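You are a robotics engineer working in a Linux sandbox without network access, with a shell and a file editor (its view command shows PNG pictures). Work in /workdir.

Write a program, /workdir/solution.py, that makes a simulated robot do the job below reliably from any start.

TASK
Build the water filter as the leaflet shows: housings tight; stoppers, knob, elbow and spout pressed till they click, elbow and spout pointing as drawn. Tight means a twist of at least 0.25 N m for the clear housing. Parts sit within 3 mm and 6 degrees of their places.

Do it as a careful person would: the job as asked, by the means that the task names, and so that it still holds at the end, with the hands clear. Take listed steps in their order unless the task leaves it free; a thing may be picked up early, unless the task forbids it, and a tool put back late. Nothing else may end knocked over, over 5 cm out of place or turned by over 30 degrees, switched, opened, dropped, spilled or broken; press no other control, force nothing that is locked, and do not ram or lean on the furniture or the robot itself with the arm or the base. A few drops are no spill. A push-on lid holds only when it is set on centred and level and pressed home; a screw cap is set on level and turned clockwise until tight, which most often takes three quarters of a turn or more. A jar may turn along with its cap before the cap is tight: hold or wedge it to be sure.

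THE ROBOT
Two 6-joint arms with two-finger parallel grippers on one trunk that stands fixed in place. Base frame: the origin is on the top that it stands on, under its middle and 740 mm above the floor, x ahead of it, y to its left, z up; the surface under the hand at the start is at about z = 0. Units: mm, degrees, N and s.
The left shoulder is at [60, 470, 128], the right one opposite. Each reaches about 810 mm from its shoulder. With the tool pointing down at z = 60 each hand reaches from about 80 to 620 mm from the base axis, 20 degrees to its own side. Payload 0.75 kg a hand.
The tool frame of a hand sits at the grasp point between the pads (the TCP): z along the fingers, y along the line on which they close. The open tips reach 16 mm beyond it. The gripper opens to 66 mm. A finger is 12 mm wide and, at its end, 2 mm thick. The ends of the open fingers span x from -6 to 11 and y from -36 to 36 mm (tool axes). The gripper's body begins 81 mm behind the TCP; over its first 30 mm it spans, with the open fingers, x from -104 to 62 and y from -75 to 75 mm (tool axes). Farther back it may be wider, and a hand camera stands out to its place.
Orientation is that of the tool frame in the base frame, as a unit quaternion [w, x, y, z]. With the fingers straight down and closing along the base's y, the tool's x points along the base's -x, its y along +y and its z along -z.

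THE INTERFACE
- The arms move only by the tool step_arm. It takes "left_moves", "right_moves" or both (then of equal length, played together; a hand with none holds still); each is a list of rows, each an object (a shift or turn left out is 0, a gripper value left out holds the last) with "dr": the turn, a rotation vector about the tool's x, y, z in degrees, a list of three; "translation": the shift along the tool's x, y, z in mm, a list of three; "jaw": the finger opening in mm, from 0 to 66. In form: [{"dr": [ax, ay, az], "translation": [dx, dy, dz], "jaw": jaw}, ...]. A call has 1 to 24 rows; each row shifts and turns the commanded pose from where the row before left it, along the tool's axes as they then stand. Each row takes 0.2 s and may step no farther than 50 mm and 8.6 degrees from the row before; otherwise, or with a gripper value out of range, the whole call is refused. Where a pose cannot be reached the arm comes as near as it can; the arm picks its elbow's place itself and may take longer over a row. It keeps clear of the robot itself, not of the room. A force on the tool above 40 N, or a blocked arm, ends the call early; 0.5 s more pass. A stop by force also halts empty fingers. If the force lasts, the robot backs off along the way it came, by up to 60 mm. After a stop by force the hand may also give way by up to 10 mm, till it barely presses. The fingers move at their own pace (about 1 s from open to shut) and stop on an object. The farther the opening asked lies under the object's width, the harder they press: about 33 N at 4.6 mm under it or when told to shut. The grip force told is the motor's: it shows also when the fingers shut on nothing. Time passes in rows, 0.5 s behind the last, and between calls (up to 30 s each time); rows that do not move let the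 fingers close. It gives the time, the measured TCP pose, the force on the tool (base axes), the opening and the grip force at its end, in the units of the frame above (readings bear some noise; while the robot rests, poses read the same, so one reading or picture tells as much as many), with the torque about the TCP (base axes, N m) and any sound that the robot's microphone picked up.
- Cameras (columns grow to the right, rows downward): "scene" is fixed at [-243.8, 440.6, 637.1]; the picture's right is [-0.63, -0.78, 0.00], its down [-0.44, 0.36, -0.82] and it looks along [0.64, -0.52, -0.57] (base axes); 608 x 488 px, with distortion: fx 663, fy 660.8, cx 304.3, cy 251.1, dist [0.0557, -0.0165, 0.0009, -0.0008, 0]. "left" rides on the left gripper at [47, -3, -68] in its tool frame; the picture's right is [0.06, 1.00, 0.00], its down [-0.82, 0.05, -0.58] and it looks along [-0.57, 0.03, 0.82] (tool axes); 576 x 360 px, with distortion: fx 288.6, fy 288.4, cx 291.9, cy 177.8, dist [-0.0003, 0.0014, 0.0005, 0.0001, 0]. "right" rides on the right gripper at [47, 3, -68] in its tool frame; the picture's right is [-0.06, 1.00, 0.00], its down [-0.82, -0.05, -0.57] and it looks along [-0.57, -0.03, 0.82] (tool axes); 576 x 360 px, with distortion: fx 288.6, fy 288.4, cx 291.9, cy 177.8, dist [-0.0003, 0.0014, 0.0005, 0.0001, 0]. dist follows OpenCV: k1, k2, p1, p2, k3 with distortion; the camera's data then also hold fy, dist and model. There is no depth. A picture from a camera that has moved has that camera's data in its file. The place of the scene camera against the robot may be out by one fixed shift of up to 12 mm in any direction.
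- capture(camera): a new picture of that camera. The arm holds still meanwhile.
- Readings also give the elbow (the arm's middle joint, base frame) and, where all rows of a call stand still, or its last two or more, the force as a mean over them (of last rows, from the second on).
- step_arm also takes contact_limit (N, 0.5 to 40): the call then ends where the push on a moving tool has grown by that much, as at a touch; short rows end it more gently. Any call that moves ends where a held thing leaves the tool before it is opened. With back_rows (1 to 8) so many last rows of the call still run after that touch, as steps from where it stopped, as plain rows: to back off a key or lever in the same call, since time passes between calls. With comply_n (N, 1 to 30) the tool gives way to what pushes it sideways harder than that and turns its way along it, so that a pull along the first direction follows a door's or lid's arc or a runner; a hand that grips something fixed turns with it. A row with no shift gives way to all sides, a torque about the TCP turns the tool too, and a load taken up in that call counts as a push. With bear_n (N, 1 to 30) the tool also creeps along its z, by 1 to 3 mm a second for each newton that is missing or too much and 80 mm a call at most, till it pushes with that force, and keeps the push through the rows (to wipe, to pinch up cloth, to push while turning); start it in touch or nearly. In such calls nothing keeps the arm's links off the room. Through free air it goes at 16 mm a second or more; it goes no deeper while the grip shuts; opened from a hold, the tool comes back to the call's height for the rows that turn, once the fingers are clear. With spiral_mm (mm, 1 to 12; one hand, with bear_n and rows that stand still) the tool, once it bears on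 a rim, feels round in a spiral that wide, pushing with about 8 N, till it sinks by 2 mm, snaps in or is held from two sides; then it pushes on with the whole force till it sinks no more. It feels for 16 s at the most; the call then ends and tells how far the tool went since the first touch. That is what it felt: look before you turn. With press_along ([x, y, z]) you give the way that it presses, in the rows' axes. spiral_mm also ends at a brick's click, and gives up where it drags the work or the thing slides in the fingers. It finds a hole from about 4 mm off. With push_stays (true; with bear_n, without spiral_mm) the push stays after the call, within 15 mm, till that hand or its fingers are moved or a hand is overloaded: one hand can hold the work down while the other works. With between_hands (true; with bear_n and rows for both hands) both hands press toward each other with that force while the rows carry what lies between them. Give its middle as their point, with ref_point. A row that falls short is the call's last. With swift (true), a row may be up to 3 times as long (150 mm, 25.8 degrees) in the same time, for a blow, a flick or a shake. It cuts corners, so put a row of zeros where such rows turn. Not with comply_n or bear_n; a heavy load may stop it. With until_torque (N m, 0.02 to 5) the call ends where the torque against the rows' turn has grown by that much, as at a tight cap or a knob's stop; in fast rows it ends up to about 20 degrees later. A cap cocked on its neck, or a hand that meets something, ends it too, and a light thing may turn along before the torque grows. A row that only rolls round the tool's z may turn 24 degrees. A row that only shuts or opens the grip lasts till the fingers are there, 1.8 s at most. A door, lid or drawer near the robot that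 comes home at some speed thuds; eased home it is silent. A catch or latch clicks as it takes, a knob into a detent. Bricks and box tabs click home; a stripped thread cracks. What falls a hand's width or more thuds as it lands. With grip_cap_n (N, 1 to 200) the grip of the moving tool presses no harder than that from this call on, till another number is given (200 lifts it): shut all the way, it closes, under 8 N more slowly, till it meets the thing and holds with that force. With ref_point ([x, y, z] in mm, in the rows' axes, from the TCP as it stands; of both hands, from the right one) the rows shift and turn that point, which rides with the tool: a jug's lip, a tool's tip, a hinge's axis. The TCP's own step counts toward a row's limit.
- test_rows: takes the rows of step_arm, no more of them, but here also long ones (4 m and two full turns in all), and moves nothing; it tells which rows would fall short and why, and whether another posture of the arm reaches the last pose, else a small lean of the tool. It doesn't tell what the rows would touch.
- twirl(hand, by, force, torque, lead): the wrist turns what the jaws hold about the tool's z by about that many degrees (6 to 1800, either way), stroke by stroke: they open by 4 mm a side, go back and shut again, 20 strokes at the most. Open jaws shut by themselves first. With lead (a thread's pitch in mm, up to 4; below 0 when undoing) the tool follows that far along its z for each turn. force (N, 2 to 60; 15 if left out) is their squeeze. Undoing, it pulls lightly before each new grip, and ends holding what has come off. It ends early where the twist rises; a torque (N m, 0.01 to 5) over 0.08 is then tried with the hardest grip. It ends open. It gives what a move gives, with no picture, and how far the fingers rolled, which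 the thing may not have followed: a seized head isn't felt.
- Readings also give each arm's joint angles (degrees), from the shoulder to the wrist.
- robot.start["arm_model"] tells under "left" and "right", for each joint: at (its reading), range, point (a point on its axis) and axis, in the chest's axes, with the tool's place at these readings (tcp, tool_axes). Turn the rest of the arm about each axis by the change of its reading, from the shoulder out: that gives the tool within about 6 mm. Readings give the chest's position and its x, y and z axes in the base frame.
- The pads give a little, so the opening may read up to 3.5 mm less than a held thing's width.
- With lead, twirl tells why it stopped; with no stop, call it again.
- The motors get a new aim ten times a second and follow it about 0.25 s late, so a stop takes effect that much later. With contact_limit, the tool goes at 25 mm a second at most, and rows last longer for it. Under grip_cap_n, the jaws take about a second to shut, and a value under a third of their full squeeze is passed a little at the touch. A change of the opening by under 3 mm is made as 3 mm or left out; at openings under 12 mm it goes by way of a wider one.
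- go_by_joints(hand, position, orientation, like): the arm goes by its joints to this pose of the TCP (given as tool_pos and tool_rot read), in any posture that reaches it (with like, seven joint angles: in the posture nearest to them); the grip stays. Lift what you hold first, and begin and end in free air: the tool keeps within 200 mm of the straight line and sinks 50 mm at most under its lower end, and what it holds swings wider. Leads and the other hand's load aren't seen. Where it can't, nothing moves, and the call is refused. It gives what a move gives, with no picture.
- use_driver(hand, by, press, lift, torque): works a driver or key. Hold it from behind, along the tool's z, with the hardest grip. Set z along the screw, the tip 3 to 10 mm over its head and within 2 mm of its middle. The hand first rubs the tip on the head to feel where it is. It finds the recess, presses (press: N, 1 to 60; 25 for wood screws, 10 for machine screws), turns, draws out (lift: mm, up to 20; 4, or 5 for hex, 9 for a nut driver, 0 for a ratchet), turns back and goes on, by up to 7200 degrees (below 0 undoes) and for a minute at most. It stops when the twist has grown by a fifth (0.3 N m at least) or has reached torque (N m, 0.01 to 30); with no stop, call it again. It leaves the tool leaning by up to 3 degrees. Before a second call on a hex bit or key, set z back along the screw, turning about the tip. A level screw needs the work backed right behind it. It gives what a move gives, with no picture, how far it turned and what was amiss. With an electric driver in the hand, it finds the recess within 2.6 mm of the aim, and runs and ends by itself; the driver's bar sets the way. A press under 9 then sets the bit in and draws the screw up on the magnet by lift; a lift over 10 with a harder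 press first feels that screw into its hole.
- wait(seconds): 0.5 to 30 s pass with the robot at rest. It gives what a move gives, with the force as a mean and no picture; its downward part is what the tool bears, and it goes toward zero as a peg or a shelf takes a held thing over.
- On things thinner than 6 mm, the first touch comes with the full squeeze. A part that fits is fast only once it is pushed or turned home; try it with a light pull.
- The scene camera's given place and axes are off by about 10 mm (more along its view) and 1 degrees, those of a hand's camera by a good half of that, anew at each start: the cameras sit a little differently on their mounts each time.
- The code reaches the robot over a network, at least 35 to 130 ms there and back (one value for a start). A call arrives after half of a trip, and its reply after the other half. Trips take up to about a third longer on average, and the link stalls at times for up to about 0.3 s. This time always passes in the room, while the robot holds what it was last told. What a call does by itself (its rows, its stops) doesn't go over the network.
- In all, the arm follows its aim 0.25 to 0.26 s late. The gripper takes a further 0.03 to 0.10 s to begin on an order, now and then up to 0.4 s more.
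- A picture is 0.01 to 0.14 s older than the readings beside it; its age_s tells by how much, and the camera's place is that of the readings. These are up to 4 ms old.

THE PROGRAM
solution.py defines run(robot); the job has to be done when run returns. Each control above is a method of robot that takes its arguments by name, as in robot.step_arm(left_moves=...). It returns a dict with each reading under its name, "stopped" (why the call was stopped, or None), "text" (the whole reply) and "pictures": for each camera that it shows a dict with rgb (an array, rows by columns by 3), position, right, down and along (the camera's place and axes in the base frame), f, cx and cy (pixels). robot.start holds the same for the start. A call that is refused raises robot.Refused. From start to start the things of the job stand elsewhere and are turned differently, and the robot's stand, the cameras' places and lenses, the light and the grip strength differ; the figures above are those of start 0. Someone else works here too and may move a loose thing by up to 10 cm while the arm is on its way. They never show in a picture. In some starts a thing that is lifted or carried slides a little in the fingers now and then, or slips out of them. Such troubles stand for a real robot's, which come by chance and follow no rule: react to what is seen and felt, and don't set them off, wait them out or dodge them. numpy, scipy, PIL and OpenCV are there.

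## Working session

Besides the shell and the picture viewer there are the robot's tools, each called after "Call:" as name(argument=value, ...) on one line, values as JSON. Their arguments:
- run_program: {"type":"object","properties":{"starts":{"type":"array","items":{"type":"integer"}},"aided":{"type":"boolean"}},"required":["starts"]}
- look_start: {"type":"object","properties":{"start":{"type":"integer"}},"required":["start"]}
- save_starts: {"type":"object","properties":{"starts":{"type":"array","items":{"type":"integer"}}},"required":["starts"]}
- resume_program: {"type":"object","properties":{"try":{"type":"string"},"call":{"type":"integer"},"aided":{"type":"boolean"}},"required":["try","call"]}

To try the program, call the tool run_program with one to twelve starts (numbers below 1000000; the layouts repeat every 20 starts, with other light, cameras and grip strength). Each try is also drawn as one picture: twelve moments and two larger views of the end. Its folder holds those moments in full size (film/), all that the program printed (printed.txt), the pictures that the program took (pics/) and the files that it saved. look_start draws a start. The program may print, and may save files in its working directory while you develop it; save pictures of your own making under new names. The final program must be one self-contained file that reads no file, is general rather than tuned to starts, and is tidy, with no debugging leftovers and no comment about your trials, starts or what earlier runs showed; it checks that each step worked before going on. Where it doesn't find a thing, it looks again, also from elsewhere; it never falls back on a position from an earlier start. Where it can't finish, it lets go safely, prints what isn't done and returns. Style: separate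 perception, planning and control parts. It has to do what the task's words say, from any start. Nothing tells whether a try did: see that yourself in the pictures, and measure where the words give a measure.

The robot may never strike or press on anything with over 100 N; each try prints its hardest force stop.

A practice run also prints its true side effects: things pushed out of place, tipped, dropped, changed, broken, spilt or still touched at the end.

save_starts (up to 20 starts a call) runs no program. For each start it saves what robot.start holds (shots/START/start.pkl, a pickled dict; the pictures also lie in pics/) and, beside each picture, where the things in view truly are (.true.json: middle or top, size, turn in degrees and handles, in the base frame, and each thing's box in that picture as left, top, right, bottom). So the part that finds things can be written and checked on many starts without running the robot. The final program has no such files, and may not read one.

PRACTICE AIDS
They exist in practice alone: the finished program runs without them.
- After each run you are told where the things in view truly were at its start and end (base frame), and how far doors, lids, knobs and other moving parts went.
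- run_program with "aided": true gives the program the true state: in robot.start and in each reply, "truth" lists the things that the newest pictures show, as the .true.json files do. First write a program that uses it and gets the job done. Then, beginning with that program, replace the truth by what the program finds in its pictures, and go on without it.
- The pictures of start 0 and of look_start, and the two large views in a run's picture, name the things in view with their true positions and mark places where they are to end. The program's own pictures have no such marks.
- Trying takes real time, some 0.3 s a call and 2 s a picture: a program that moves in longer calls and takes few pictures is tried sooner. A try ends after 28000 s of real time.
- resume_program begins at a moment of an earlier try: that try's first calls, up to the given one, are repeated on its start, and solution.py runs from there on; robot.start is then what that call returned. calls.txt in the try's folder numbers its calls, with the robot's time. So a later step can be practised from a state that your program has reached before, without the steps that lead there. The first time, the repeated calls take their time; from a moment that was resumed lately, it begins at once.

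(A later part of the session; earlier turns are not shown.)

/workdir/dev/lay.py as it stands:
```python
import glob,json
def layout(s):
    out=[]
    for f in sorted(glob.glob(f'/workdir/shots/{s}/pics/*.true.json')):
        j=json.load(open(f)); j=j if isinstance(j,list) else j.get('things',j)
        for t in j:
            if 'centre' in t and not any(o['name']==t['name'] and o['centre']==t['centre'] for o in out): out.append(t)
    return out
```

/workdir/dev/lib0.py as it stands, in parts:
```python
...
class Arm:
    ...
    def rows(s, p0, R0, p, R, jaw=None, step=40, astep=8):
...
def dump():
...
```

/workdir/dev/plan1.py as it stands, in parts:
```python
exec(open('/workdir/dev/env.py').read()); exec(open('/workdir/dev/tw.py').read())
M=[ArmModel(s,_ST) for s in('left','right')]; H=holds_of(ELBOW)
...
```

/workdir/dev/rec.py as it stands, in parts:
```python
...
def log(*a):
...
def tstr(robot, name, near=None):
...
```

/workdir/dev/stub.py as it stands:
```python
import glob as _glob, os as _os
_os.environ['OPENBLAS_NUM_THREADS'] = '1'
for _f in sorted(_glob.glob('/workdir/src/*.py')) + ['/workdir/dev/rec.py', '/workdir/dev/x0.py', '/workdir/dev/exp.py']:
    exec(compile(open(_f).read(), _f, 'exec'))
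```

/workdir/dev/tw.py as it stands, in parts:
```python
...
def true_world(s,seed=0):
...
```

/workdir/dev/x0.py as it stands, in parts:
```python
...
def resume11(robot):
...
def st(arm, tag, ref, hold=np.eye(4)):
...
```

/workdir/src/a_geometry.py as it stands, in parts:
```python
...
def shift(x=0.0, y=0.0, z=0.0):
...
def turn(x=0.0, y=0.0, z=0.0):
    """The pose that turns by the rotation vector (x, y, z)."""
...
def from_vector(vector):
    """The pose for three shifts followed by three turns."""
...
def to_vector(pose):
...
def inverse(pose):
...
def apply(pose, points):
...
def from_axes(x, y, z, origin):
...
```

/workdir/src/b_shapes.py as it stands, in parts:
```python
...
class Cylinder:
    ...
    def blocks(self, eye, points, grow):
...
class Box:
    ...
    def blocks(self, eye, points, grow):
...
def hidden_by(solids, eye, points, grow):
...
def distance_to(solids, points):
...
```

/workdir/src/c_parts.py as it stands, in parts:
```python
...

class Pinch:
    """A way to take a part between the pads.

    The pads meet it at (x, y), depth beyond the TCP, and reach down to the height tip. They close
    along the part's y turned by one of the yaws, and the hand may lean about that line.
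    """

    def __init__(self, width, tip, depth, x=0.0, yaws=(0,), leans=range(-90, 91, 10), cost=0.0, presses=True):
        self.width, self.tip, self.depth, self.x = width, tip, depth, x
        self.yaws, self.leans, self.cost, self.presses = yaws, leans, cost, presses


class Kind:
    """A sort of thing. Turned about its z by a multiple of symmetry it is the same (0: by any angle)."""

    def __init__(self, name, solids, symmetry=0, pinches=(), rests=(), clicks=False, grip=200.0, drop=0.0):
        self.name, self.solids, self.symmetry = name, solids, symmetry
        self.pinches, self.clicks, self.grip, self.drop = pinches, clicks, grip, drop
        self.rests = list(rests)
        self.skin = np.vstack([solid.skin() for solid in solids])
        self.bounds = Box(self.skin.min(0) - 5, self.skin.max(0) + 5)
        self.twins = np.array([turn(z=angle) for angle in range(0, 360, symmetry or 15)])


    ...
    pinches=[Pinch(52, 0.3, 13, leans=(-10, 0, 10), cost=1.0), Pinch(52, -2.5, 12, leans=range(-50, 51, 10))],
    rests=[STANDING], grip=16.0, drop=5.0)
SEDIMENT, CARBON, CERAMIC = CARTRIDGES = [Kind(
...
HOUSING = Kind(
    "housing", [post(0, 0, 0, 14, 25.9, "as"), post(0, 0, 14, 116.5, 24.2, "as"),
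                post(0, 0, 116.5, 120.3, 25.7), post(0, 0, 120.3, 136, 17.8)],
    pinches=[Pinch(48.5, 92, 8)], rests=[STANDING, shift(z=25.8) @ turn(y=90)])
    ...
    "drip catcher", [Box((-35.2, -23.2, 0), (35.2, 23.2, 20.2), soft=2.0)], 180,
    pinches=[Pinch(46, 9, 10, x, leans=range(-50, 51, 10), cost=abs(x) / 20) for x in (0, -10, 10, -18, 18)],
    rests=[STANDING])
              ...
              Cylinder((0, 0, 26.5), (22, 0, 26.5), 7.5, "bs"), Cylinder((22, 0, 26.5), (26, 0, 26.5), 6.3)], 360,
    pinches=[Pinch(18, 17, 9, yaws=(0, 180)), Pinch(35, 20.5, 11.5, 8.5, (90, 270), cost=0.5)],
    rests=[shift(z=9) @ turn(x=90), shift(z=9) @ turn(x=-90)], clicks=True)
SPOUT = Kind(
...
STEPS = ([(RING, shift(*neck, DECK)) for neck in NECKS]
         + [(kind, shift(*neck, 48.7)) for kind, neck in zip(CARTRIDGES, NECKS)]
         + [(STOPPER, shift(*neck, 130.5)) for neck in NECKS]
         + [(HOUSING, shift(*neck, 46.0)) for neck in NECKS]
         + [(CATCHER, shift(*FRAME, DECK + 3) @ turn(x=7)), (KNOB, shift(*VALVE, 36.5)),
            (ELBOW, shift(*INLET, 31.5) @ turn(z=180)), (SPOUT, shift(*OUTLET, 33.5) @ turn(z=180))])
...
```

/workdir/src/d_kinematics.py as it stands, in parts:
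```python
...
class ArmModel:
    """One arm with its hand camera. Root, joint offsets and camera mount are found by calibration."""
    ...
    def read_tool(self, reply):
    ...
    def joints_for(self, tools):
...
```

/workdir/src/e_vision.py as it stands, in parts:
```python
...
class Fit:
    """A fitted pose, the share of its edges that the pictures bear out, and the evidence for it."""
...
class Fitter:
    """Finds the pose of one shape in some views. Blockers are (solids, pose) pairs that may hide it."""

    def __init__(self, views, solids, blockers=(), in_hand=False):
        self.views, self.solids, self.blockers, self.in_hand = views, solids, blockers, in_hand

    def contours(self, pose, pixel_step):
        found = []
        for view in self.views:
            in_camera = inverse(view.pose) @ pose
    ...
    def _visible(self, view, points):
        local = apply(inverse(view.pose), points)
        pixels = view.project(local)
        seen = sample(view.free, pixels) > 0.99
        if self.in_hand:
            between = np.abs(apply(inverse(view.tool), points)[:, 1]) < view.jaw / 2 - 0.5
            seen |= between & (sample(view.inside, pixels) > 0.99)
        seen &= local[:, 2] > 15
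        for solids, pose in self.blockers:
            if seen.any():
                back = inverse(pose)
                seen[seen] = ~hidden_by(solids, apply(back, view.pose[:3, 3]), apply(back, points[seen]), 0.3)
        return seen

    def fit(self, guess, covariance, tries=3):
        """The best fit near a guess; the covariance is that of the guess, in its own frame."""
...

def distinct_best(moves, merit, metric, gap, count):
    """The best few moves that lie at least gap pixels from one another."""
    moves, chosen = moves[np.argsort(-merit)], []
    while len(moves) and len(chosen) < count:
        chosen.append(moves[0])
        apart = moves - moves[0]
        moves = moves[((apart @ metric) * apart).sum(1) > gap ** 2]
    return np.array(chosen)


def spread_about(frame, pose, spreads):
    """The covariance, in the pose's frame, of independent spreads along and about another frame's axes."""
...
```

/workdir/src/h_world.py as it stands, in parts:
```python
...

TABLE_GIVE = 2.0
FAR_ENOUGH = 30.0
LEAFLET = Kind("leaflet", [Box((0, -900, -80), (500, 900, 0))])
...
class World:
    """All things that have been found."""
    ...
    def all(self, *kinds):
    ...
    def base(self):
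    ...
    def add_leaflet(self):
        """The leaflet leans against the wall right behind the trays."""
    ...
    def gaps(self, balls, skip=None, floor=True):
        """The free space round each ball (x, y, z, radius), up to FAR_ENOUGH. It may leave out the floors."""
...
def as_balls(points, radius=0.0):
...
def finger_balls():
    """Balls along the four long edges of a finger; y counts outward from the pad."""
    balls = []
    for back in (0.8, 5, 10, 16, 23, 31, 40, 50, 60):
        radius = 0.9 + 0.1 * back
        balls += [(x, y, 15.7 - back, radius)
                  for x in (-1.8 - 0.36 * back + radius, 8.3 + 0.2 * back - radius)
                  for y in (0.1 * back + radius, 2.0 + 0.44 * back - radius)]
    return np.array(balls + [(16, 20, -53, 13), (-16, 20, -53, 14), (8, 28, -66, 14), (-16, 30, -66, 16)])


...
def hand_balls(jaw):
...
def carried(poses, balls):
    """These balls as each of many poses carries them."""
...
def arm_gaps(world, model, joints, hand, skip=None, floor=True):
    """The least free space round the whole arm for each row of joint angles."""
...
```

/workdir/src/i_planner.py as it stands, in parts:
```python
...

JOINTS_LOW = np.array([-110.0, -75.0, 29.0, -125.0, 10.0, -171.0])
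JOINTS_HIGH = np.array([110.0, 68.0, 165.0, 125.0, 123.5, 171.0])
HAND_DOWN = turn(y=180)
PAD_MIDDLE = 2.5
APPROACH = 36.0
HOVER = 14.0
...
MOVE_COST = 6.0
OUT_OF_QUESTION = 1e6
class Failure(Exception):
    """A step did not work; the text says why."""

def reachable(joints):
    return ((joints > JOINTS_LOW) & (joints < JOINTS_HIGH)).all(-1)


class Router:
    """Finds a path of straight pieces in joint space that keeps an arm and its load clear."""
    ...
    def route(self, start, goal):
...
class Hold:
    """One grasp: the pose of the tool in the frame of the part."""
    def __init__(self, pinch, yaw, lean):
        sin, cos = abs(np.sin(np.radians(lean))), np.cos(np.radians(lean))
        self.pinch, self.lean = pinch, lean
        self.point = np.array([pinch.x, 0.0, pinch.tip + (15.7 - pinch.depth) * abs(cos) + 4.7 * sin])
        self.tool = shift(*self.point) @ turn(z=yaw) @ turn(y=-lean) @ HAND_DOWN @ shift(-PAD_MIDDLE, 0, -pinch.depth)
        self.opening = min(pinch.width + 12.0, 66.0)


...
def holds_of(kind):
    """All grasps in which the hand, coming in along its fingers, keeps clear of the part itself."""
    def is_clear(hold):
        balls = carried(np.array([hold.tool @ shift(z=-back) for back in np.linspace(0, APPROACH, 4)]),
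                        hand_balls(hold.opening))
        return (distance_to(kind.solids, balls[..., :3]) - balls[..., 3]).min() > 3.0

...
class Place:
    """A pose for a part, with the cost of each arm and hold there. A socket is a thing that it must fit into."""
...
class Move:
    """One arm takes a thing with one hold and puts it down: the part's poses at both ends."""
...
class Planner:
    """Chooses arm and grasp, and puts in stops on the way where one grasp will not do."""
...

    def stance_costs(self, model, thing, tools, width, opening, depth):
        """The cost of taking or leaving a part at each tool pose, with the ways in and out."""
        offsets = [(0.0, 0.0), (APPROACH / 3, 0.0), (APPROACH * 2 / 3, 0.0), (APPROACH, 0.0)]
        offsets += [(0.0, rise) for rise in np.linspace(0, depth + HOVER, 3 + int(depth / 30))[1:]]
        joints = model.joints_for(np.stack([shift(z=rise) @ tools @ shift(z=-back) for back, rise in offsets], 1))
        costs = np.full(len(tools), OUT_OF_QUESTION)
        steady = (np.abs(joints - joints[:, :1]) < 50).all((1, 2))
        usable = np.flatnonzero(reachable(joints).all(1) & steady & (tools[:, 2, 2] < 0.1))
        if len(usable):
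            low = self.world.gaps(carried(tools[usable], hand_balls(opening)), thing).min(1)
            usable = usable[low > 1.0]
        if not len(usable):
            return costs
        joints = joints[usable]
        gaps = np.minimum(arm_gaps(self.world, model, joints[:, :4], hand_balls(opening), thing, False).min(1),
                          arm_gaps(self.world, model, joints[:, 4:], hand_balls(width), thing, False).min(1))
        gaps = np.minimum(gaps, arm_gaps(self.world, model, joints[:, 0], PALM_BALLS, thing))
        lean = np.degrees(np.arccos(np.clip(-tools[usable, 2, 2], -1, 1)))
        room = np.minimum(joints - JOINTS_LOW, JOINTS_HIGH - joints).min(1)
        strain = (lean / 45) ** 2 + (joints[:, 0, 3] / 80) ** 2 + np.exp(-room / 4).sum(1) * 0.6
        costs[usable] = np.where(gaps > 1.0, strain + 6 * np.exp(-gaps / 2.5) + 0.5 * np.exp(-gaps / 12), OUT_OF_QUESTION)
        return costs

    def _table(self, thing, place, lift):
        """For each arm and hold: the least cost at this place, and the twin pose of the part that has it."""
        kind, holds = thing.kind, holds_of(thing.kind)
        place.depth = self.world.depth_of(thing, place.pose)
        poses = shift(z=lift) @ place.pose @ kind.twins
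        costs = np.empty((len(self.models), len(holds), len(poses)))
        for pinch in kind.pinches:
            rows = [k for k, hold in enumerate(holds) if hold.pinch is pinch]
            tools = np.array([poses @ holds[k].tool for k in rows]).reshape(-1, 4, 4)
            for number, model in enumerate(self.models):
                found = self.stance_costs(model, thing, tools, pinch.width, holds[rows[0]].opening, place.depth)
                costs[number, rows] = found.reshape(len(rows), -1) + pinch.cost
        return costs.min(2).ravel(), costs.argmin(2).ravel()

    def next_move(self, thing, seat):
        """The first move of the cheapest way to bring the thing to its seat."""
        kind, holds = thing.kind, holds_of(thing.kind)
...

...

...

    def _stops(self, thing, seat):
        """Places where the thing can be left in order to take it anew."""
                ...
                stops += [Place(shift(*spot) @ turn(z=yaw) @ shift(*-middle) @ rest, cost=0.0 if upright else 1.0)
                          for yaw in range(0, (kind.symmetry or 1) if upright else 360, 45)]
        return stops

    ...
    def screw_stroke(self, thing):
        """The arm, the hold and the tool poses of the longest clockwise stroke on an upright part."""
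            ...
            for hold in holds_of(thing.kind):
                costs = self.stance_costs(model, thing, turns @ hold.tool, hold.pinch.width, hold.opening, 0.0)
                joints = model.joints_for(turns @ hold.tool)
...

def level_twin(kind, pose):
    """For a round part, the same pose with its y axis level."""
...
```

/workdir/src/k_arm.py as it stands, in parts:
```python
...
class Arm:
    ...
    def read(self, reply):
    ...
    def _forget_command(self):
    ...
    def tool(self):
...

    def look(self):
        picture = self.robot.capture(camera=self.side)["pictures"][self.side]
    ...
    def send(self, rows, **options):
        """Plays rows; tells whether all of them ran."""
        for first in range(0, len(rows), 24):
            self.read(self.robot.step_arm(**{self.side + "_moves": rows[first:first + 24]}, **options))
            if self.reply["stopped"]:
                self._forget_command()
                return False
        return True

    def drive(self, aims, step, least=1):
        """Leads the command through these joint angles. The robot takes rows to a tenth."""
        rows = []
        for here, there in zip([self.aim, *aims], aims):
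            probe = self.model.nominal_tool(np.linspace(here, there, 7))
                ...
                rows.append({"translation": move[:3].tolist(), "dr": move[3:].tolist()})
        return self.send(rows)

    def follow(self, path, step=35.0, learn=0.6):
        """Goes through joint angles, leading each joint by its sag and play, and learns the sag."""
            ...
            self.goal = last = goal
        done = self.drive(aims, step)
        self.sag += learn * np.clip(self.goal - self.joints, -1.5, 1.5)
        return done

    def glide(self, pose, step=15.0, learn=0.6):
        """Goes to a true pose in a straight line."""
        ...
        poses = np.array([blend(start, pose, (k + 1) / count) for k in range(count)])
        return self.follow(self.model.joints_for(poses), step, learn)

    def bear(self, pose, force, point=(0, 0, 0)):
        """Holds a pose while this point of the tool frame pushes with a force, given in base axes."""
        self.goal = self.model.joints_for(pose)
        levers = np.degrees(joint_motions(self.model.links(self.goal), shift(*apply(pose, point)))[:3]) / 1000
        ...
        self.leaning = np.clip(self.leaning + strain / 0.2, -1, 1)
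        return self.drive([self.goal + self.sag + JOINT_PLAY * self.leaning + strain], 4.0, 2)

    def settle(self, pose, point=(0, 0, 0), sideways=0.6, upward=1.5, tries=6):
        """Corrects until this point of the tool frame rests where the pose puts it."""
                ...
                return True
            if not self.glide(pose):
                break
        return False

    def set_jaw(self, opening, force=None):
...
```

```bash
cd /workdir && python3 - <<'E'
s=open('src/c_parts.py').read()
a=s.index('class Pinch'); b=s.index('class Kind')
s=s[:a]+'''class Pinch:
    """A way to take a part between the pads, told in a frame on the part.

    The pads meet the frame's z axis, depth beyond the TCP, and reach down to the height tip. They
    close along its y turned by one of the yaws, and the hand may lean about that line.
    """

    def __init__(self, width, tip, depth, frame=np.eye(4), yaws=(0,), leans=range(-90, 91, 10), cost=0.0,
                 play=6.0, presses=True):
        self.width, self.tip, self.depth, self.frame = width, tip, depth, frame
        self.yaws, self.leans, self.cost, self.presses = yaws, leans, cost, presses
        self.opening = width + 2 * play


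'''+s[b:]
s=s.replace("Pinch(46, 9, 10, x, leans","Pinch(46, 9, 10, shift(x), leans").replace("drop=5.0","drop=7.0")
s=s.replace('''    pinches=[Pinch(18, 17, 9, yaws=(0, 180)), Pinch(35, 20.5, 11.5, 8.5, (90, 270), cost=0.5)],
''','''    pinches=[Pinch(18, 18, 9, yaws=(0, 180), leans=range(-50, 51, 5)),
             Pinch(35, 21, 11.5, shift(8.5), (90, 270), cost=0.3, play=4.5),
             Pinch(18, 29, 13, yaws=(-15, 15, 165, 195), leans=range(-20, 21, 5), cost=1.5),
             Pinch(15, 21, 10, shift(17), (0, 180), range(-20, 21, 5), cost=1.5, presses=False),
             Pinch(9, 1, 11, yaws=(90, 270), leans=(-90, 90), cost=2.0, play=4.5, presses=False)]
    + [Pinch(width, -5, 10, shift(x, 0, z) @ turn(x=side), (0, 180), (-20, 0, 20), cost=0.5, play=4.5, presses=False)
       for width, x, z in ((15, 19, 26.5), (36, 0, 18)) for side in (-90, 90)],
''')
open('src/c_parts.py','w').write(s)
s=open('src/i_planner.py').read()
s=s.replace('''        self.point = np.array([pinch.x, 0.0, pinch.tip + (15.7 - pinch.depth) * abs(cos) + 4.7 * sin])
        self.tool = shift(*self.point) @ turn(z=yaw) @ turn(y=-lean) @ HAND_DOWN @ shift(-PAD_MIDDLE, 0, -pinch.depth)
        self.opening = min(pinch.width + 12.0, 66.0)
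''','''        pads = pinch.frame @ shift(z=pinch.tip + (FINGER_TIP - pinch.depth) * cos + 4.7 * sin) @ turn(z=yaw)
        self.tool = pads @ turn(y=-lean) @ HAND_DOWN @ shift(-PAD_MIDDLE, 0, -pinch.depth)
''')
s=s.replace("hand_balls(hold.opening))","hand_balls(hold.pinch.opening))").replace("balls[..., 3]).min() > 3.0","balls[..., 3]).min() > 2.0")
s=s.replace("def stance_costs(self, model, thing, tools, width, opening, depth)","def stance_costs(self, model, thing, tools, pinch, depth)")
s=s.replace("hand_balls(opening)","hand_balls(pinch.opening)").replace("hand_balls(width)","hand_balls(pinch.width)")
s=s.replace("pinch.width, holds[rows[0]].opening, place.depth","pinch, place.depth").replace("hold.pinch.width, hold.opening, 0.0","hold.pinch, 0.0")
s=s.replace("-75.0, 29.0,","-75.0, 21.0,").replace("np.exp(-room / 4).sum(1) * 0.6","np.exp(-room / (4, 4, 9, 4, 4, 4)) @ (1, 0.6, 2, 1, 0.6, 0.6)")
a=s.index("    def next_move"); b=s.index("    def _stops")
s=s[:a]+'''    def next_move(self, things, seat):
        """The first move of the cheapest way to bring one of these like things to the seat."""
        moves = [self._first_move(thing, seat, []) for thing in things]
        best = min(moves, key=lambda move: move.cost)
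        if best.cost > 2 * MOVE_COST + 2:
            best = self._first_move(best.thing, seat, self._stops(best.thing, seat))
        if best.cost >= OUT_OF_QUESTION:
            raise Failure(f"no grasp brings the {best.thing.kind.name} to its seat")
        return best

    def _first_move(self, thing, seat, stops):
        kind, holds = thing.kind, holds_of(thing.kind)
        places = [Place(level_twin(kind, thing.pose)), seat] + stops
        takes = [self._table(thing, place, 0.0) for place in places]
        puts = [self._table(thing, place, kind.drop) for place in places] if kind.drop else takes
        take_costs = np.array([costs for costs, _ in takes])
        put_costs = np.array([MOVE_COST + place.cost + costs * (1.5 if place.socket else 1)
                              for place, (costs, _) in zip(places, puts)])
        steps = take_costs[:, None] + put_costs
        totals, following = dijkstra(steps.min(2).T, indices=1, return_predecessors=True)
        there = following[0]
        choice = steps[0, there].argmin()
        return Move(thing, self.models[choice // len(holds)].side, holds[choice % len(holds)],
                    places[0], places[0].pose @ kind.twins[takes[0][1][choice]],
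                    places[there], places[there].pose @ kind.twins[puts[there][1][choice]], totals[0])

'''+s[b:]
s=s.replace("else 360, 45)]","else 360, 30)]")
open('src/i_planner.py','w').write(s)
s=open('src/h_world.py').read()
s=s.replace("15.7 - back","FINGER_TIP - back").replace("TABLE_GIVE = 2.0\n","FINGER_TIP = 15.7\nTABLE_GIVE = 2.0\n")
open('src/h_world.py','w').write(s)
E
cat > dev/plan0.py <<'E'
exec(open('/workdir/dev/env.py').read()); exec(open('/workdir/dev/tw.py').read())
M=[ArmModel(s,_ST) for s in('left','right')]
only=[a for a in sys.argv[1:] if not a.isdigit()]
for s in [int(a) for a in sys.argv[1:] if a.isdigit()]:
  out=[]; t0=time.time()
  for seed in ((0,1) if only else (0,)):
    W=true_world(s,seed); P=Planner(W,M)
    for kind,seat in STEPS:
        S=Place(W.base.pose@seat,W.base); txt=kind.name[:3]+':'; ts=[t for t in W.all(kind) if not t.mounted]
        if not ts: continue
        if only and kind.name[:3] not in only: ts[0].pose=S.pose@shift(z=-9*(kind is HOUSING)); ts[0].mounted=True; continue
        if only: txt+=f'[{W.gaps(as_balls(apply(ts[0].pose,kind.skin)),ts[0],False).min():.0f}]'
        for n in range(5):
            try: m=P.next_move(ts,S)
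            except Failure: txt+='FAIL'; break
            m.thing.pose=m.end; txt+=f"{m.side[0].upper()}{'abcdefghijk'[kind.pinches.index(m.hold.pinch)]}{m.hold.lean}"+(f"({m.cost:.0f})" if m.cost>8.5 else '')
            if m.place is S: m.thing.mounted=True; break
            txt+='>rack>' if m.place.socket else '>'
        if kind is HOUSING:
            try: r=P.screw_stroke(m.thing); txt+=f"/{r[0][0]}{r[1].lean},{r[3]:.0f}"
            except Failure: txt+='/FAIL'
        out.append(txt)
  print(s,' '.join(out),f'{time.time()-t0:.0f}s',flush=True)
E
(python3 dev/plan0.py elb 0 1 2 3 4 5 6 7 8 9 > /tmp/p0.txt & python3 dev/plan0.py elb 10 11 12 13 14 15 16 17 18 19 > /tmp/p1.txt; wait); cat /tmp/p0.txt /tmp/p1.txt
```

```text
Traceback (most recent call last):
  File "/workdir/dev/plan0.py", line 14, in <module>
    try: m=P.next_move(ts,S)
           ~~~~~~~~~~~^^^^^^
  File "/workdir/src/i_planner.py", line 165, in next_move
    moves = [self._first_move(thing, seat, []) for thing in things]
             ~~~~~~~~~~~~~~~~^^^^^^^^^^^^^^^^^
  File "/workdir/src/i_planner.py", line 176, in _first_move
    takes = [self._table(thing, place, 0.0) for place in places]
             ~~~~~~~~~~~^^^^^^^^^^^^^^^^^^^
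  File "/workdir/src/i_planner.py", line 160, in _table
    costs[number, rows] = found.reshape(len(rows), -1) + pinch.cost
                          ~~~~~~~~~~~~~^^^^^^^^^^^^^^^
ValueError: cannot reshape array of size 0 into shape (0,newaxis)
Traceback (most recent call last):
  File "/workdir/dev/plan0.py", line 14, in <module>
    try: m=P.next_move(ts,S)
           ~~~~~~~~~~~^^^^^^
  File "/workdir/src/i_planner.py", line 165, in next_move
    moves = [self._first_move(thing, seat, []) for thing in things]
             ~~~~~~~~~~~~~~~~^^^^^^^^^^^^^^^^^
  File "/workdir/src/i_planner.py", line 176, in _first_move
    takes = [self._table(thing, place, 0.0) for place in places]
             ~~~~~~~~~~~^^^^^^^^^^^^^^^^^^^
  File "/workdir/src/i_planner.py", line 160, in _table
    costs[number, rows] = found.reshape(len(rows), -1) + pinch.cost
                          ~~~~~~~~~~~~~^^^^^^^^^^^^^^^
ValueError: cannot reshape array of size 0 into shape (0,newaxis)
```

```bash
cd /workdir && python3 - <<'E'
exec(open('/workdir/dev/env.py').read())
for k in (RING,SEDIMENT,STOPPER,HOUSING,CATCHER,KNOB,ELBOW,SPOUT):
    for p in k.pinches:
        o=[];c=[]
        for y in p.yaws:
            for l in p.leans:
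                h=Hold(p,y,l)
                b=carried(np.array([h.tool@shift(z=-d) for d in (0,12,24,36)]),hand_balls(p.opening)); o.append((distance_to(k.solids,b[...,:3])-b[...,3]).min())
                b=carried(h.tool,hand_balls(p.width)); c.append((distance_to(k.solids,b[...,:3])-b[...,3]).min())
        print(k.name,p.width,len(o),'open',np.percentile(o,(0,25,50,100)).round(1),'closed',np.percentile(c,(0,25,50,100)).round(1))
E
```

```text
ring 52 3 open [6.2 6.3 6.3 6.3] closed [0.3 0.3 0.3 0.4]
ring 52 11 open [6.2 6.3 6.4 6.6] closed [0.4 0.5 0.7 0.9]
white cartridge 33 19 open [6.3 6.3 6.3 6.8] closed [0.3 0.4 0.6 0.9]
stopper 23.5 19 open [5.9 6.  6.  6.4] closed [-0.1 -0.   0.1  0.6]
housing 48.5 19 open [4.6 4.9 6.1 6.5] closed [0.1 0.2 0.4 0.7]
drip catcher 46 11 open [5.9 5.9 5.9 5.9] closed [-0.1 -0.1 -0.1 -0.1]
drip catcher 46 11 open [5.9 5.9 5.9 5.9] closed [-0.1 -0.1 -0.1 -0.1]
drip catcher 46 11 open [5.9 5.9 5.9 5.9] closed [-0.1 -0.1 -0.1 -0.1]
drip catcher 46 11 open [5.9 5.9 5.9 5.9] closed [-0.1 -0.1 -0.1 -0.1]
drip catcher 46 11 open [5.9 5.9 5.9 5.9] closed [-0.1 -0.1 -0.1 -0.1]
knob 29.5 19 open [5.9 6.1 6.1 6.6] closed [0.1 0.2 0.4 0.6]
elbow 18 42 open [6.1 6.1 6.1 6.5] closed [0.1 0.1 0.2 0.9]
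elbow 35 38 open [4.6 4.6 4.6 4.6] closed [0.1 0.1 0.1 0.1]
elbow 18 36 open [6.1 6.3 6.4 6.6] closed [0.4 0.6 0.6 0.9]
elbow 15 18 open [6.2 6.3 6.4 6.5] closed [0.2 0.5 0.5 0.5]
elbow 9 4 open [1.3 1.3 1.6 1.8] closed [-0.6 -0.6 -0.5 -0.5]
elbow 15 6 open [1.7 2.2 3.  4. ] closed [0.1 0.3 0.5 0.5]
elbow 15 6 open [1.7 2.2 3.  4. ] closed [0.1 0.3 0.5 0.5]
elbow 36 6 open [4.6 4.6 4.6 4.6] closed [0.1 0.1 0.1 0.1]
elbow 36 6 open [4.6 4.6 4.6 4.6] closed [0.1 0.1 0.1 0.1]
spout 9 33 open [-8.2  0.2  6.1  6.4] closed [-7.1 -2.3  0.6  1.8]
spout 20 342 open [-39.8 -12.5   4.7   6.6] closed [-39.8 -11.4   0.1   0.6]
```

```bash
cd /workdir && python3 - <<'E'
s=open('src/c_parts.py').read()
s=s.replace(''',
             Pinch(9, 1, 11, yaws=(90, 270), leans=(-90, 90), cost=2.0, play=4.5, presses=False)]''',']').replace("(15, 19, 26.5)","(15, 20, 26.5)")
open('src/c_parts.py','w').write(s)
E
(python3 dev/plan0.py elb 0 1 2 3 4 5 6 7 8 9 > /tmp/p0.txt & python3 dev/plan0.py elb 10 11 12 13 14 15 16 17 18 19 > /tmp/p1.txt; wait); cat /tmp/p0.txt /tmp/p1.txt
```

```text
0 elb:[4]Rb-80(28)>Rb50(19)>rack>Rb-10 elb:[-5]Rb-80(29)>Rb50(19)>rack>Rb-10 41s
1 elb:[2]Rh0(32)>Rb-50(20)>rack>Ra-20 elb:[-1]Rb70(24)>rack>Rb-10 35s
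2 elb:[0]Rb-80(27)>Rb-40(19)>rack>Ra-20 elb:[-1]Re0(20)>Rb-40(12) 35s
3 elb:[1]Rh20(46)>Rb50(37)>rack>Rb60(26)>Lb-50(12) elb:[5]Rg20(20)>Lb-40(11) 44s
4 elb:[5]Rh-20(29)>Rb50(20)>rack>Rb-10 elb:[7]Rb-40(13) 24s
5 elb:[1]Rb-30(9) elb:[1]Rb-30(9) 1s
6 elb:[1]Rb-40(21)>rack>Ra-20 elb:[-5]Rg20(21)>Rb-40(13) 24s
7 elb:[1]FAIL elb:[-5]FAIL 24s
8 elb:[14]Rb-50(20)>rack>Ra20(9) elb:[3]Rg0(19)>Rb-40(11) 21s
9 elb:[30]Rb50(19)>rack>Rb-10 elb:[30]Rb80(18)>Lb-40(10) 23s
10 elb:[14]FAIL elb:[13]FAIL 22s
11 elb:[3]Rb-90(27)>Rb-40(18)>rack>Ra-20 elb:[2]Rb60(15) 36s
12 elb:[1]Rb-50(44)>rack>Ra0(34)>rack>Rb70(26)>Lb70(13) elb:[-2]Rb80(22)>Lb70(13) 48s
13 elb:[28]Rf20(33)>Rb-50(24)>rack>Rc-5(12) elb:[29]Rb-50(25)>rack>Rc-5(12) 34s
14 elb:[9]Rb-50(20)>rack>Ra20(9) elb:[5]Re0(19)>Rb-40(11) 23s
15 elb:[2]Rh0(34)>Rb-50(26)>rack>Rc-5(13) elb:[11]Rg0(20)>Lb-50(11) 36s
16 elb:[2]Rb-70(30)>Rb-50(21)>rack>Ra-15(10) elb:[-5]Rg20(34)>Rb60(23)>rack>Ra-15(10) 45s
17 elb:[2]Rh0(28)>Rb50(20)>rack>Rb20 elb:[10]Rb-50(16) 35s
18 elb:[26]Rb50(21)>rack>Rb-10 elb:[22]FAIL 24s
19 elb:[0]Rh-20(50)>Rb70(41)>rack>Rb-50(26)>Lb-40(11) elb:[1]Rg20(22)>Lb-50(12) 44s
```

```bash
cd /workdir && cat > dev/plan2.py <<'E'
exec(open('/workdir/dev/env.py').read()); exec(open('/workdir/dev/tw.py').read())
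M=[ArmModel(s,_ST) for s in('left','right')]
for s in map(int,sys.argv[1:]):
    W=true_world(s)
    for kind,seat in STEPS[:-2]:
        t=[t for t in W.all(kind) if not t.mounted]
        if t: t[0].pose=W.base.pose@seat@shift(z=-9*(kind is HOUSING)); t[0].mounted=True
    e=W.all(ELBOW)[0]; S=W.base.pose@STEPS[-2][1]; print(s,S[:3,3])
    fam={'a':(Pinch(18,18,9),(0,180)),'a24':(Pinch(18,24,11),(0,180)),'b':(Pinch(35,21,11.5,shift(8.5),play=4.5),(90,270)),'c15':(Pinch(18,29,13),(-15,15,165,195)),'c25':(Pinch(18,29,13),(-25,25,155,205)),'c35':(Pinch(18,29,13),(-35,35,145,215)),'d':(Pinch(15,21,10,shift(17)),(0,180))}
    for m in M:
      for nm,(p,yaws) in fam.items():
        o=[]
        for y in yaws:
            ls=np.arange(-90,91,2.5); T=np.array([S@Hold(p,y,l).tool for l in ls])
            for mode,TT in (('v',[T,shift(z=12)@T,shift(z=24)@T]),('z',[T,shift(z=24)@T,T@shift(z=-12),T@shift(z=-24)])):
                q=m.joints_for(np.stack(TT,1)); ok=reachable(q).all(1)
                if ok.any():
                    g=arm_gaps(W,m,q[ok],hand_balls(p.opening),e)[:,:].min(1); i=g.argmax()
                    if g[i]>-2: o.append(f'{y}/{mode}{ls[ok][i]:.0f}:{g[i]:.0f}[{ls[ok][g>min(2,g[i]-.1)].min():.0f},{ls[ok][g>min(2,g[i]-.1)].max():.0f}]')
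        print('  ',m.side,nm,*o)
E
python3 dev/plan2.py 10 13
```

```text
10 [469.19 -65.89  31.5 ]
   left a 0/v52:1[52,52] 180/v-45:-2[-45,-45]
   left a24 0/v50:0[50,50] 180/v-45:1[-45,-45]
   left b
   left c15 -15/v40:9[32,55] -15/z38:7[32,55] 165/v-35:10[-48,-30] 165/z-32:8[-48,-30]
   left c25 -25/v38:16[28,52] -25/z38:16[28,52] 155/v-52:16[-52,-52] 155/z-52:16[-52,-52]
   left c35 -35/v30:16[28,68] -35/z28:16[28,65] 145/v-52:17[-65,-28] 145/z-52:17[-65,-28]
   left d
   right a 0/v50:1[50,50] 180/v-45:-2[-45,-45]
   right a24 0/v50:0[50,50] 180/v-45:1[-45,-45]
   right b
   right c15 -15/v40:9[-30,42] -15/z30:1[30,30] 15/v0:0[0,0] 15/z0:0[0,0] 165/v-35:10[-42,32] 165/z-30:5[-30,-30]
   right c25 -25/v-38:4[-38,-38] -25/z-38:5[-38,-35] 25/v0:10[0,5] 25/z0:10[0,5] 155/v52:12[40,60] 155/z52:12[40,58]
   right c35 -35/v-50:4[-50,-48] -35/z-50:4[-50,-48] 35/v0:4[0,2] 35/z0:4[0,2] 145/v62:8[58,68] 145/z62:6[58,65] 215/v0:4[0,0] 215/z0:4[0,0]
   right d 0/v0:-1[0,0] 0/z0:-1[0,0]
13 [ 477.48 -115.71   31.5 ]
   left a
   left a24
   left b 90/v-68:-1[-68,-68] 90/z-68:-1[-68,-68] 270/v70:1[70,70] 270/z70:1[70,70]
   left c15 -15/v58:7[50,60] -15/z58:7[50,60] 165/v-48:6[-48,-48] 165/z-48:6[-48,-48]
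   left c25 -25/v42:16[42,65] -25/z42:16[42,65] 155/v-50:17[-68,-42] 155/z-50:17[-68,-42]
   left c35 -35/v40:16[40,72] -35/z40:16[40,70] 145/v-52:17[-68,-40] 145/z-52:17[-68,-40]
   left d
   right a 0/v52:1[52,52] 0/z-10:-1[-10,-10] 180/v-45:-2[-45,-45]
   right a24 0/v-12:2[-12,-12] 0/z-10:-1[-10,-10] 180/v-45:1[-45,-45]
   right b 90/v-8:7[-8,-5] 90/z-8:7[-8,-5] 270/v10:2[10,10] 270/z8:-2[8,8]
   right c15 -15/v40:9[32,60] -15/z38:7[32,60] 15/v-8:12[-8,-2] 15/z-8:12[-8,-2] 165/v-35:10[-48,-30] 165/z-32:8[-48,-30] 195/v10:4[10,10] 195/z8:2[8,8]
   right c25 -25/v38:16[22,65] -25/z38:16[22,65] 25/v-8:15[-8,5] 25/z-8:15[-8,5] 155/v-50:17[-68,-20] 155/z-50:17[-68,-20] 205/v8:7[5,8] 205/z8:9[5,8]
   right c35 -35/v30:16[15,68] -35/z28:16[15,68] 35/v-8:11[-8,2] 35/z-5:8[-5,2] 145/v-52:17[-65,-12] 145/z-52:17[-65,-12] 215/v8:15[0,8] 215/z8:15[0,8]
   right d 0/v-5:6[-5,-2] 0/z-5:7[-5,-2] 180/v8:5[8,8] 180/z8:6[5,8]
```

```bash
cd /workdir && python3 - <<'E'
s=open('src/c_parts.py').read()
s=s.replace("Pinch(18, 29, 13, yaws=(-15, 15, 165, 195), leans=range(-20, 21, 5), cost=1.5)","Pinch(18, 28, 13, yaws=(-15, 15, 165, 195), leans=range(-50, 51, 5), cost=1.5)")
open('src/c_parts.py','w').write(s)
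s=open('src/i_planner.py').read()
s=s.replace("APPROACH = 36.0","APPROACH = 30.0").replace("usable[low > 1.0]","usable[low > 0.0]").replace("np.where(gaps > 1.0,","np.where(gaps > 0.0,").replace("6 * np.exp(-gaps / 2.5)","8 * np.exp(-gaps / 2)")
open('src/i_planner.py','w').write(s)
E
(python3 dev/plan0.py elb 0 1 2 3 4 5 6 7 8 9 > /tmp/p0.txt & python3 dev/plan0.py elb 10 11 12 13 14 15 16 17 18 19 > /tmp/p1.txt; wait); cat /tmp/p0.txt /tmp/p1.txt
```

```text
0 elb:[4]Rb-80(27)>Rb50(19)>rack>Rb-10 elb:[-5]Rb-80(30)>Rb50(18)>rack>Rb-10 47s
1 elb:[2]Rh0(33)>Rb-50(19)>rack>Ra-20 elb:[-1]Rb70(24)>rack>Rb-10 40s
2 elb:[0]Rb-80(27)>Rb-40(18)>rack>Ra-20 elb:[-1]Rb60(19) 38s
3 elb:[1]Rh20(45)>Rb50(36)>rack>Rb60(24)>Lb-50(11) elb:[5]Rg20(20)>Lb-40(11) 49s
4 elb:[5]Rh-20(29)>Rb50(19)>rack>Rb-10 elb:[7]Rb-40(13) 26s
5 elb:[1]Rb-30(9) elb:[1]Rb-30(9) 1s
6 elb:[1]Rb-40(20)>rack>Ra-20 elb:[-5]Rg20(21)>Rb-40(12) 26s
7 elb:[1]Rb-50(27)>rack>Rc-30(12) elb:[-5]Rg20(32)>Rb-50(23)>rack>Rc-30(13) 41s
8 elb:[14]Rb-50(19)>rack>Ra20 elb:[3]Rg0(19)>Rb-40(11) 24s
9 elb:[30]Rb50(19)>rack>Rb-10 elb:[30]Rb80(18)>Lb-40(10) 25s
10 elb:[14]Rh0(41)>Rb-40(33)>rack>Rc0(22) elb:[13]Rg20(42)>Rb-40(33)>rack>Rc0(22) 73s
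11 elb:[3]Rb-90(26)>Rb-40(18)>rack>Ra-20 elb:[2]Rb70(15) 40s
12 elb:[1]Rb-50(23)>rack>Rc-30(12) elb:[-2]Rb80(21)>Lb-50(11) 27s
13 elb:[28]Rf20(32)>Rb50(23)>rack>Rc-5(12) elb:[29]Rb-50(25)>rack>Rc-5(12) 37s
14 elb:[9]Rb-50(19)>rack>Ra20 elb:[5]Re0(19)>Rb-40(11) 25s
15 elb:[2]Rh0(33)>Rb-50(25)>rack>Rc-5(12) elb:[11]Rg0(20)>Lb-50(11) 39s
16 elb:[2]Rb-70(29)>Rb-50(20)>rack>Ra-15(9) elb:[-5]Rg20(32)>Rb60(23)>rack>Ra-20(9) 50s
17 elb:[2]Rh0(28)>Rb50(19)>rack>Rb20 elb:[10]Rb-50(16) 38s
18 elb:[26]Rb50(21)>rack>Rb-10 elb:[22]FAIL 27s
19 elb:[0]Rb-50(30)>rack>Rc-30(12) elb:[1]Rg20(21)>Lb-50(11) 25s
```

```bash
cd /workdir && python3 - <<'E'
s=open('src/e_vision.py').read()
s=s.replace('''Blockers are (solids, pose) pairs that may hide it.''','''Blockers are things that may hide it.''')
s=s.replace('''        seen &= local[:, 2] > 15
        for solids, pose in self.blockers:
            if seen.any():
                back = inverse(pose)
                seen[seen] = ~hidden_by(solids, apply(back, view.pose[:3, 3]), apply(back, points[seen]), 0.3)
        return seen
''','''        seen &= local[:, 2] > 15
        seen[seen] = ~behind(self.blockers, view.pose[:3, 3], points[seen])
        return seen
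''')
s=s.replace('''def distinct_best(''','''def behind(things, eye, points):
    """Which of the points are hidden from the eye by one of these things."""
    hidden = np.zeros(len(points), bool)
    for thing in things:
        local_eye, *_ = local = apply(inverse(thing.pose), np.vstack([eye, points]))
        near = thing.kind.bounds.blocks(local_eye, local[1:], 0.0)
        if near.any():
            hidden[near] |= hidden_by(thing.kind.solids, local_eye, local[1:][near], 0.3)
    return hidden


def distinct_best(''').replace("local_eye, *_ = local = apply(inverse(thing.pose), np.vstack([eye, points]))","back = inverse(thing.pose)\n        local_eye, local = apply(back, eye), apply(back, points)").replace("local[1:]","local")
open('src/e_vision.py','w').write(s)

s=open('src/k_arm.py').read()
s=s.replace('''        """Plays rows; tells whether all of them ran."""
''','')
s=s.replace('''            if self.reply["stopped"]:
                self._forget_command()
                return False
        return True
''','''            if self.reply["stopped"] or "out of reach" in self.reply["text"]:
                self._forget_command()
                raise Failure(f"the {self.side} arm stopped: {self.reply['stopped'] or 'out of reach'}")
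''')
s=s.replace('''        rows = []
        for here''','''        if not np.isfinite(aims).all():
            self.goal = self.joints.copy()
            raise Failure(f"the {self.side} arm cannot reach so far")
        aims, rows = np.clip(aims, *self.model.limits.T), []
        for here''')
s=s.replace("        return self.send(rows)\n","        self.send(rows)\n")
s=s.replace('''        done = self.drive(aims, step)
        self.sag += learn * np.clip(self.goal - self.joints, -1.5, 1.5)
        return done
''','''        self.drive(aims, step)
        self.sag += learn * np.clip(self.goal - self.joints, -1.5, 1.5)
''')
s=s.replace("return self.follow(self.model.joints_for(poses), step, learn)","self.follow(self.joints_for(poses), step, learn)").replace("return self.drive([self.goal","self.drive([self.goal")
s=s.replace("self.goal = self.model.joints_for(pose)","self.goal = self.joints_for(pose)")
s=s.replace('''        if not np.isfinite(aims).all():
            self.goal = self.joints.copy()
            raise Failure(f"the {self.side} arm cannot reach so far")
        aims, rows = np.clip(aims, *self.model.limits.T), []
''','''        aims, rows = np.clip(aims, np.maximum(self.model.limits[:, 0], JOINTS_LOW - 6), self.model.limits[:, 1]), []
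''')
s=s.replace('''    def look(self):''','''    def joints_for(self, poses):
        joints = self.model.joints_for(poses)
        if not reachable(joints, 5.0).all():
            raise Failure(f"the {self.side} arm cannot reach the pose")
        return joints

    def look(self):''')
s=s.replace('''                return True
            if not self.glide(pose):
                break
        return False
''','''                break
            self.glide(pose)
''')
open('src/k_arm.py','w').write(s)
s=open('src/i_planner.py').read()
s=s.replace('''def reachable(joints):
    return ((joints > JOINTS_LOW) & (joints < JOINTS_HIGH)).all(-1)''','''def reachable(joints, slack=0.0):
    return ((joints > JOINTS_LOW - slack) & (joints < JOINTS_HIGH + slack)).all(-1)''')
open('src/i_planner.py','w').write(s)
E
cat > dev/exp.py <<'E'
def travel(W, arm, tool, skip=None):
    hand = hand_balls(arm.jaw)
    if arm.load: hand = np.vstack([hand, as_balls(apply(arm.load[1], skip.kind.skin), 2.0)])
    path = Router(W, arm.model, hand, skip).route(arm.goal, arm.joints_for(tool) if np.ndim(tool) == 2 else tool)
    for q in path: arm.follow([q], 40, learn=.6)
def blockers(W, t): return [o for o in W.things if o is not t and (o.kind.pinches or o.kind is BASE)]
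def take(W, arm, m):
    t = m.thing; arm.set_jaw(m.hold.pinch.opening); T = m.start @ m.hold.tool; travel(W, arm, T @ shift(z=-APPROACH))
    arm.load_tag = None; v = arm.look(tag='gate'); f = Fitter([v], t.kind.solids, blockers(W, t)).fit(m.start, spread_about(shift(*t.pose[:3, 3]), m.start, [3, 3, 1, 2, 2, 6 if t.kind.symmetry else .01]))
    log('gate', t.kind.name, m.side, m.hold.lean, v.number, round(f.score, 2), f.count, to_vector(inverse(m.start) @ f.pose))
    T = f.pose @ m.hold.tool; arm.settle(T @ shift(z=-20), sideways=1); arm.glide(T, 8); arm.settle(T, sideways=1); st(arm, 'at', T)
    arm.set_jaw(0, t.kind.grip); st(arm, 'shut', T); hold = inverse(arm.tool) @ f.pose; hold[1, 3] = inverse(m.hold.tool)[1, 3]
    arm.glide(shift(z=m.source.depth + HOVER) @ T, 10); arm.load = (t.kind.solids, hold)
def regard(W, arm, m, end):
    t = m.thing; hold = arm.load[1]; arm.load_tag = (t.kind.name, hold); v = arm.look(tag='hover')
    f = Fitter([v], t.kind.solids, in_hand=True).fit(v.tool @ hold, spread_about(v.tool @ shift(2.5, 0, 8), v.tool @ hold, [2, .4, 4, 1.5, 4, 4 if t.kind.symmetry else .5]))
    log('inhand', v.number, round(f.score, 2), f.count, to_vector(inverse(v.tool @ hold) @ f.pose)); arm.load = (t.kind.solids, inverse(v.tool) @ f.pose)
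    k = m.place.socket
    if k:
        f = Fitter([v], k.kind.solids, [b for b in blockers(W, k) if b is not t]).fit(k.pose, spread_about(shift(*end[:3, 3]), k.pose, [2, 2, 1, .3, .3, .7]))
        log('socket', round(f.score, 2), f.count, to_vector(inverse(k.pose) @ f.pose)); return f.pose @ inverse(k.pose) @ end
    return end
def put(W, arm, m, F=(3,), off=(0, 0), spiral=False):
    t = m.thing; d = m.place.depth; travel(W, arm, shift(z=d + HOVER) @ m.end @ inverse(arm.load[1]), t)
    S = regard(W, arm, m, m.end); hold = arm.load[1]; T = shift(*off) @ S @ inverse(hold)
    arm.settle(shift(z=d + 7) @ T, hold[:3, 3]); z = d + 7
    while z > t.kind.drop:
        z = max(t.kind.drop, z - (4 if z > d - 8 or z < 20 else 15)); arm.glide(shift(z=z) @ T, 8, learn=0.3 * (arm.force[2] < 7)); st(arm, f'down {z}', S, hold)
        if (inverse(S) @ arm.tool @ hold)[2, 3] > z + 3: log('BLOCKED'); break
    if spiral:
        try: arm.send([{}] * 2, bear_n=10, spiral_mm=5, press_along=(-arm.tool[2, :3]).tolist())
        except Failure as e: log(e)
        st(arm, 'spiral', S, hold); arm._forget_command(); arm.glide(arm.tool); st(arm, 'after', S, hold)
    n = len(arm.sounds)
    for f in F:
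        z = max((inverse(S) @ arm.tool @ hold)[2, 3], -3); arm.bear(shift(z=z) @ S @ inverse(hold), np.array([0, 0, -f]), hold[:3, 3]); st(arm, f'push {f}', S, hold)
        if len(arm.sounds) > n: break
    arm.bear(arm.tool, np.zeros(3)); arm.set_jaw(m.hold.pinch.opening); arm.load = None; st(arm, 'open', S, hold); arm.glide(arm.tool @ shift(z=-APPROACH), 10)
    arm.load_tag = None; v = arm.look(tag='placed'); f = Fitter([v], t.kind.solids, blockers(W, t)).fit(S, spread_about(shift(*S[:3, 3]), S, [2, 2, 3, 3, 3, 6 if t.kind.symmetry else .01]))
    t.pose = f.pose; log('PLACED', v.number, round(f.score, 2), to_vector(inverse(S) @ f.pose), tstr(arm.robot, t.kind.name.split()[-1], S[:2, 3]), 'seat', S[:3, 3])
def world11():
    W = World(); E, TH = _pickle.load(open('/workdir/dev/geo11.pkl', 'rb')); cs = [SEDIMENT, CERAMIC, CARBON]
    for t in TH: W.add(cs.pop(0) if t[0] == 'cartridge' else globals()[t[0].upper()], t[1])
    W.add(LEFT_TRAY, shift(348, 290)); W.add(RIGHT_TRAY, shift(348, -350)); W.add_leaflet()
    W.add(SPOUT, shift(359.6, -441, 7.7) @ turn(z=90) @ turn(y=3.6)); W.add(ELBOW, from_axes([-.99, -.09, -.08], [.08, .01, -1], [.09, -1, 0], [359, -225.5, 13.8]))
    return W
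PARK = np.array([0, -25, 85, 0, 105, 0.])
def run(robot):
    robot, arms, B = resume11(robot); W = world11(); P = Planner(W, [a.model for a in arms]); A = {a.side: a for a in arms}
    def use(side):
        for a in arms:
            if a.side != side and np.abs(a.goal - PARK).max() > 1: travel(W, a, PARK)
        return A[side]
    def step(k, **kw):
        kind, seat = STEPS[k]; S = Place(W.base.pose @ seat, W.base)
        for n in range(4):
            m = P.next_move([t for t in W.all(kind) if not t.mounted], S); arm = use(m.side); take(W, arm, m)
            if m.place is S: put(W, arm, m, (4, 8, 12, 16, 20, 25, 30) if kind.clicks else () if kind.drop else (3,), **kw); m.thing.mounted = True; return m.thing
            put(W, arm, m)
    for k in (0, 3, 6): step(k)
    h = step(9)
    for k in (12, 13, 14, 15):
        try: step(k)
        except Failure: log(_tb.format_exc()); break
    _pickle.dump([(t.kind.name, t.pose, t.mounted) for t in W.things], open('world.pkl', 'wb'))
E
cat > dev/dry.py <<'E'
# kinematic dry run of dev/exp.py
import os,pickle,sys; os.makedirs('/tmp/dry',exist_ok=True); os.chdir('/tmp/dry')
exec(open('/workdir/dev/stub.py').read())
class Dry:
    class Refused(Exception): pass
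    def __init__(s,n):
        s.start=pickle.load(open(f'/workdir/shots/{n}/start.pkl','rb')); s.r=dict(s.start,stopped=None,text='',truth=[]); s.m={k:ArmModel(k,s.start) for k in('left','right')}; s.T={k:s.m[k].read_tool(s.start) for k in s.m}
    def step_arm(s,**kw):
        for k,m in s.m.items():
            for row in kw.get(k+'_moves',[]):
                s.T[k]=s.T[k]@from_vector(np.r_[row.get('translation',[0,0,0]),row.get('dr',[0,0,0])]); s.r[k+'_gripper_width']=row.get('jaw',s.r[k+'_gripper_width'])
                q=m.joints_for(s.T[k]); assert (q>m.limits[:,0]-1).all() and (q<m.limits[:,1]+1).all(),(q,m.limits)
            q=m.joints_for(s.T[k])*m.signs; s.r[k+'_joint angles']=np.insert(q,2,0); s.r[k+'_tool_pos']=s.T[k][:3,3]; s.r[k+'_tool_rot']=np.roll(Rotation.from_matrix(s.T[k][:3,:3]).as_quat(),1)
        return dict(s.r)
    def capture(s,camera): return dict(pictures={camera:s.start['pictures'][camera]},truth=[])
    def twirl(s,**k): return dict(s.r)
    wait=twirl
Fitter.fit=lambda s,g,c,tries=3: Fit(g,.8,100,np.eye(6),np.zeros(6))
run(Dry(int(sys.argv[1]))); print('ok',_N)
E
time python3 dev/dry.py 11; grep gate /tmp/dry/log.txt | cut -c1-60; grep -A8 Traceback /tmp/dry/log.txt
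```

```text
ok {'calls': 364, 'views': 30}
[4] gate ring left -10 0 0.8 100 [0. 0. 0. 0. 0. 0.]
[37] gate white cartridge left 0 3 0.8 100 [0. 0. 0. 0. 0. 0
[74] gate stopper left 0 6 0.8 100 [0. 0. 0. 0. 0. 0.]
[117] gate housing right 10 9 0.8 100 [0. 0. 0. 0. 0. 0.]
[151] gate drip catcher right -10 12 0.8 100 [0. 0. 0. 0. 0.
[185] gate knob right 0 15 0.8 100 [0. 0. 0. 0. 0. 0.]
[225] gate elbow right -90 18 0.8 100 [0. 0. 0. 0. 0. 0.]
[260] gate elbow right -40 21 0.8 100 [0. 0. 0. 0. 0. 0.]
[294] gate elbow right -20 24 0.8 100 [0. 0. 0. 0. 0. 0.]
[332] gate spout right -20 27 0.8 100 [0. 0. 0. 0. 0. 0.]
real	0m35.745s
user	0m35.364s
sys	0m0.343s
```

```bash
cd /workdir && python3 - <<'E'
exec(open('dev/env.py').read())
for s in range(0,20,2):
    st=pickle.load(open(f'shots/{s}/start.pkl','rb')); print(s,st['left_tool_pos'],st['left_tool_rot'],st['right_tool_pos'],st['right_tool_rot'])
print(st['arm_model']['left']['at'],st['left_joint angles'],st['arm_model']['left']['tcp'],st['arm_model']['left']['tool_axes'])
E
```

```text
0 [277.6, 77.8, 269.3] [-0.004, 0.002, 1.0, 0.007] [390.9, -258.4, 224.6] [-0.007, -0.004, 1.0, -0.003]
2 [332.1, 117.6, 223.1] [-0.005, 0.003, 1.0, 0.007] [302.9, -181.5, 269.7] [-0.004, -0.002, 1.0, -0.006]
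4 [339.2, 94.2, 223.5] [-0.005, 0.003, 1.0, 0.007] [355.8, -217.1, 224.5] [-0.005, -0.003, 1.0, -0.004]
6 [298.4, 189.8, 299.0] [-0.004, 0.001, 1.0, 0.006] [332.0, -116.7, 224.0] [-0.005, 0.0, 1.0, -0.005]
8 [331.7, 119.5, 268.5] [-0.005, 0.002, 1.0, 0.007] [326.4, -131.6, 223.6] [-0.006, -0.003, 1.0, -0.005]
10 [327.3, 128.7, 223.7] [-0.006, 0.003, 1.0, 0.006] [279.5, -72.1, 258.8] [-0.004, -0.003, 1.0, -0.008]
12 [330.3, 121.9, 223.7] [-0.005, 0.002, 1.0, 0.006] [362.9, -204.4, 224.5] [-0.006, -0.003, 1.0, -0.005]
14 [288.0, 1.1, 222.9] [-0.004, 0.003, 1.0, 0.009] [267.3, -232.2, 328.1] [-0.004, -0.002, 1.0, -0.006]
16 [338.9, 96.2, 223.3] [-0.005, 0.003, 1.0, 0.007] [314.5, -159.6, 224.1] [-0.005, 0.0, 1.0, -0.006]
18 [344.1, 73.9, 222.7] [-0.004, 0.003, 1.0, 0.006] [367.2, -196.4, 223.3] [-0.005, -0.003, 1.0, -0.006]
[54.34, 28.76, 0.01, 49.67, 0.04, 102.45, 53.9] [54.3, 28.8, 0.0, 49.7, 0.0, 102.4, 53.9] [344.1, 73.9, 94.8] [[-0.9999, 0.0069, 0.0088], [0.007, 0.9999, 0.012], [-0.0087, 0.0121, -0.9999]]
```

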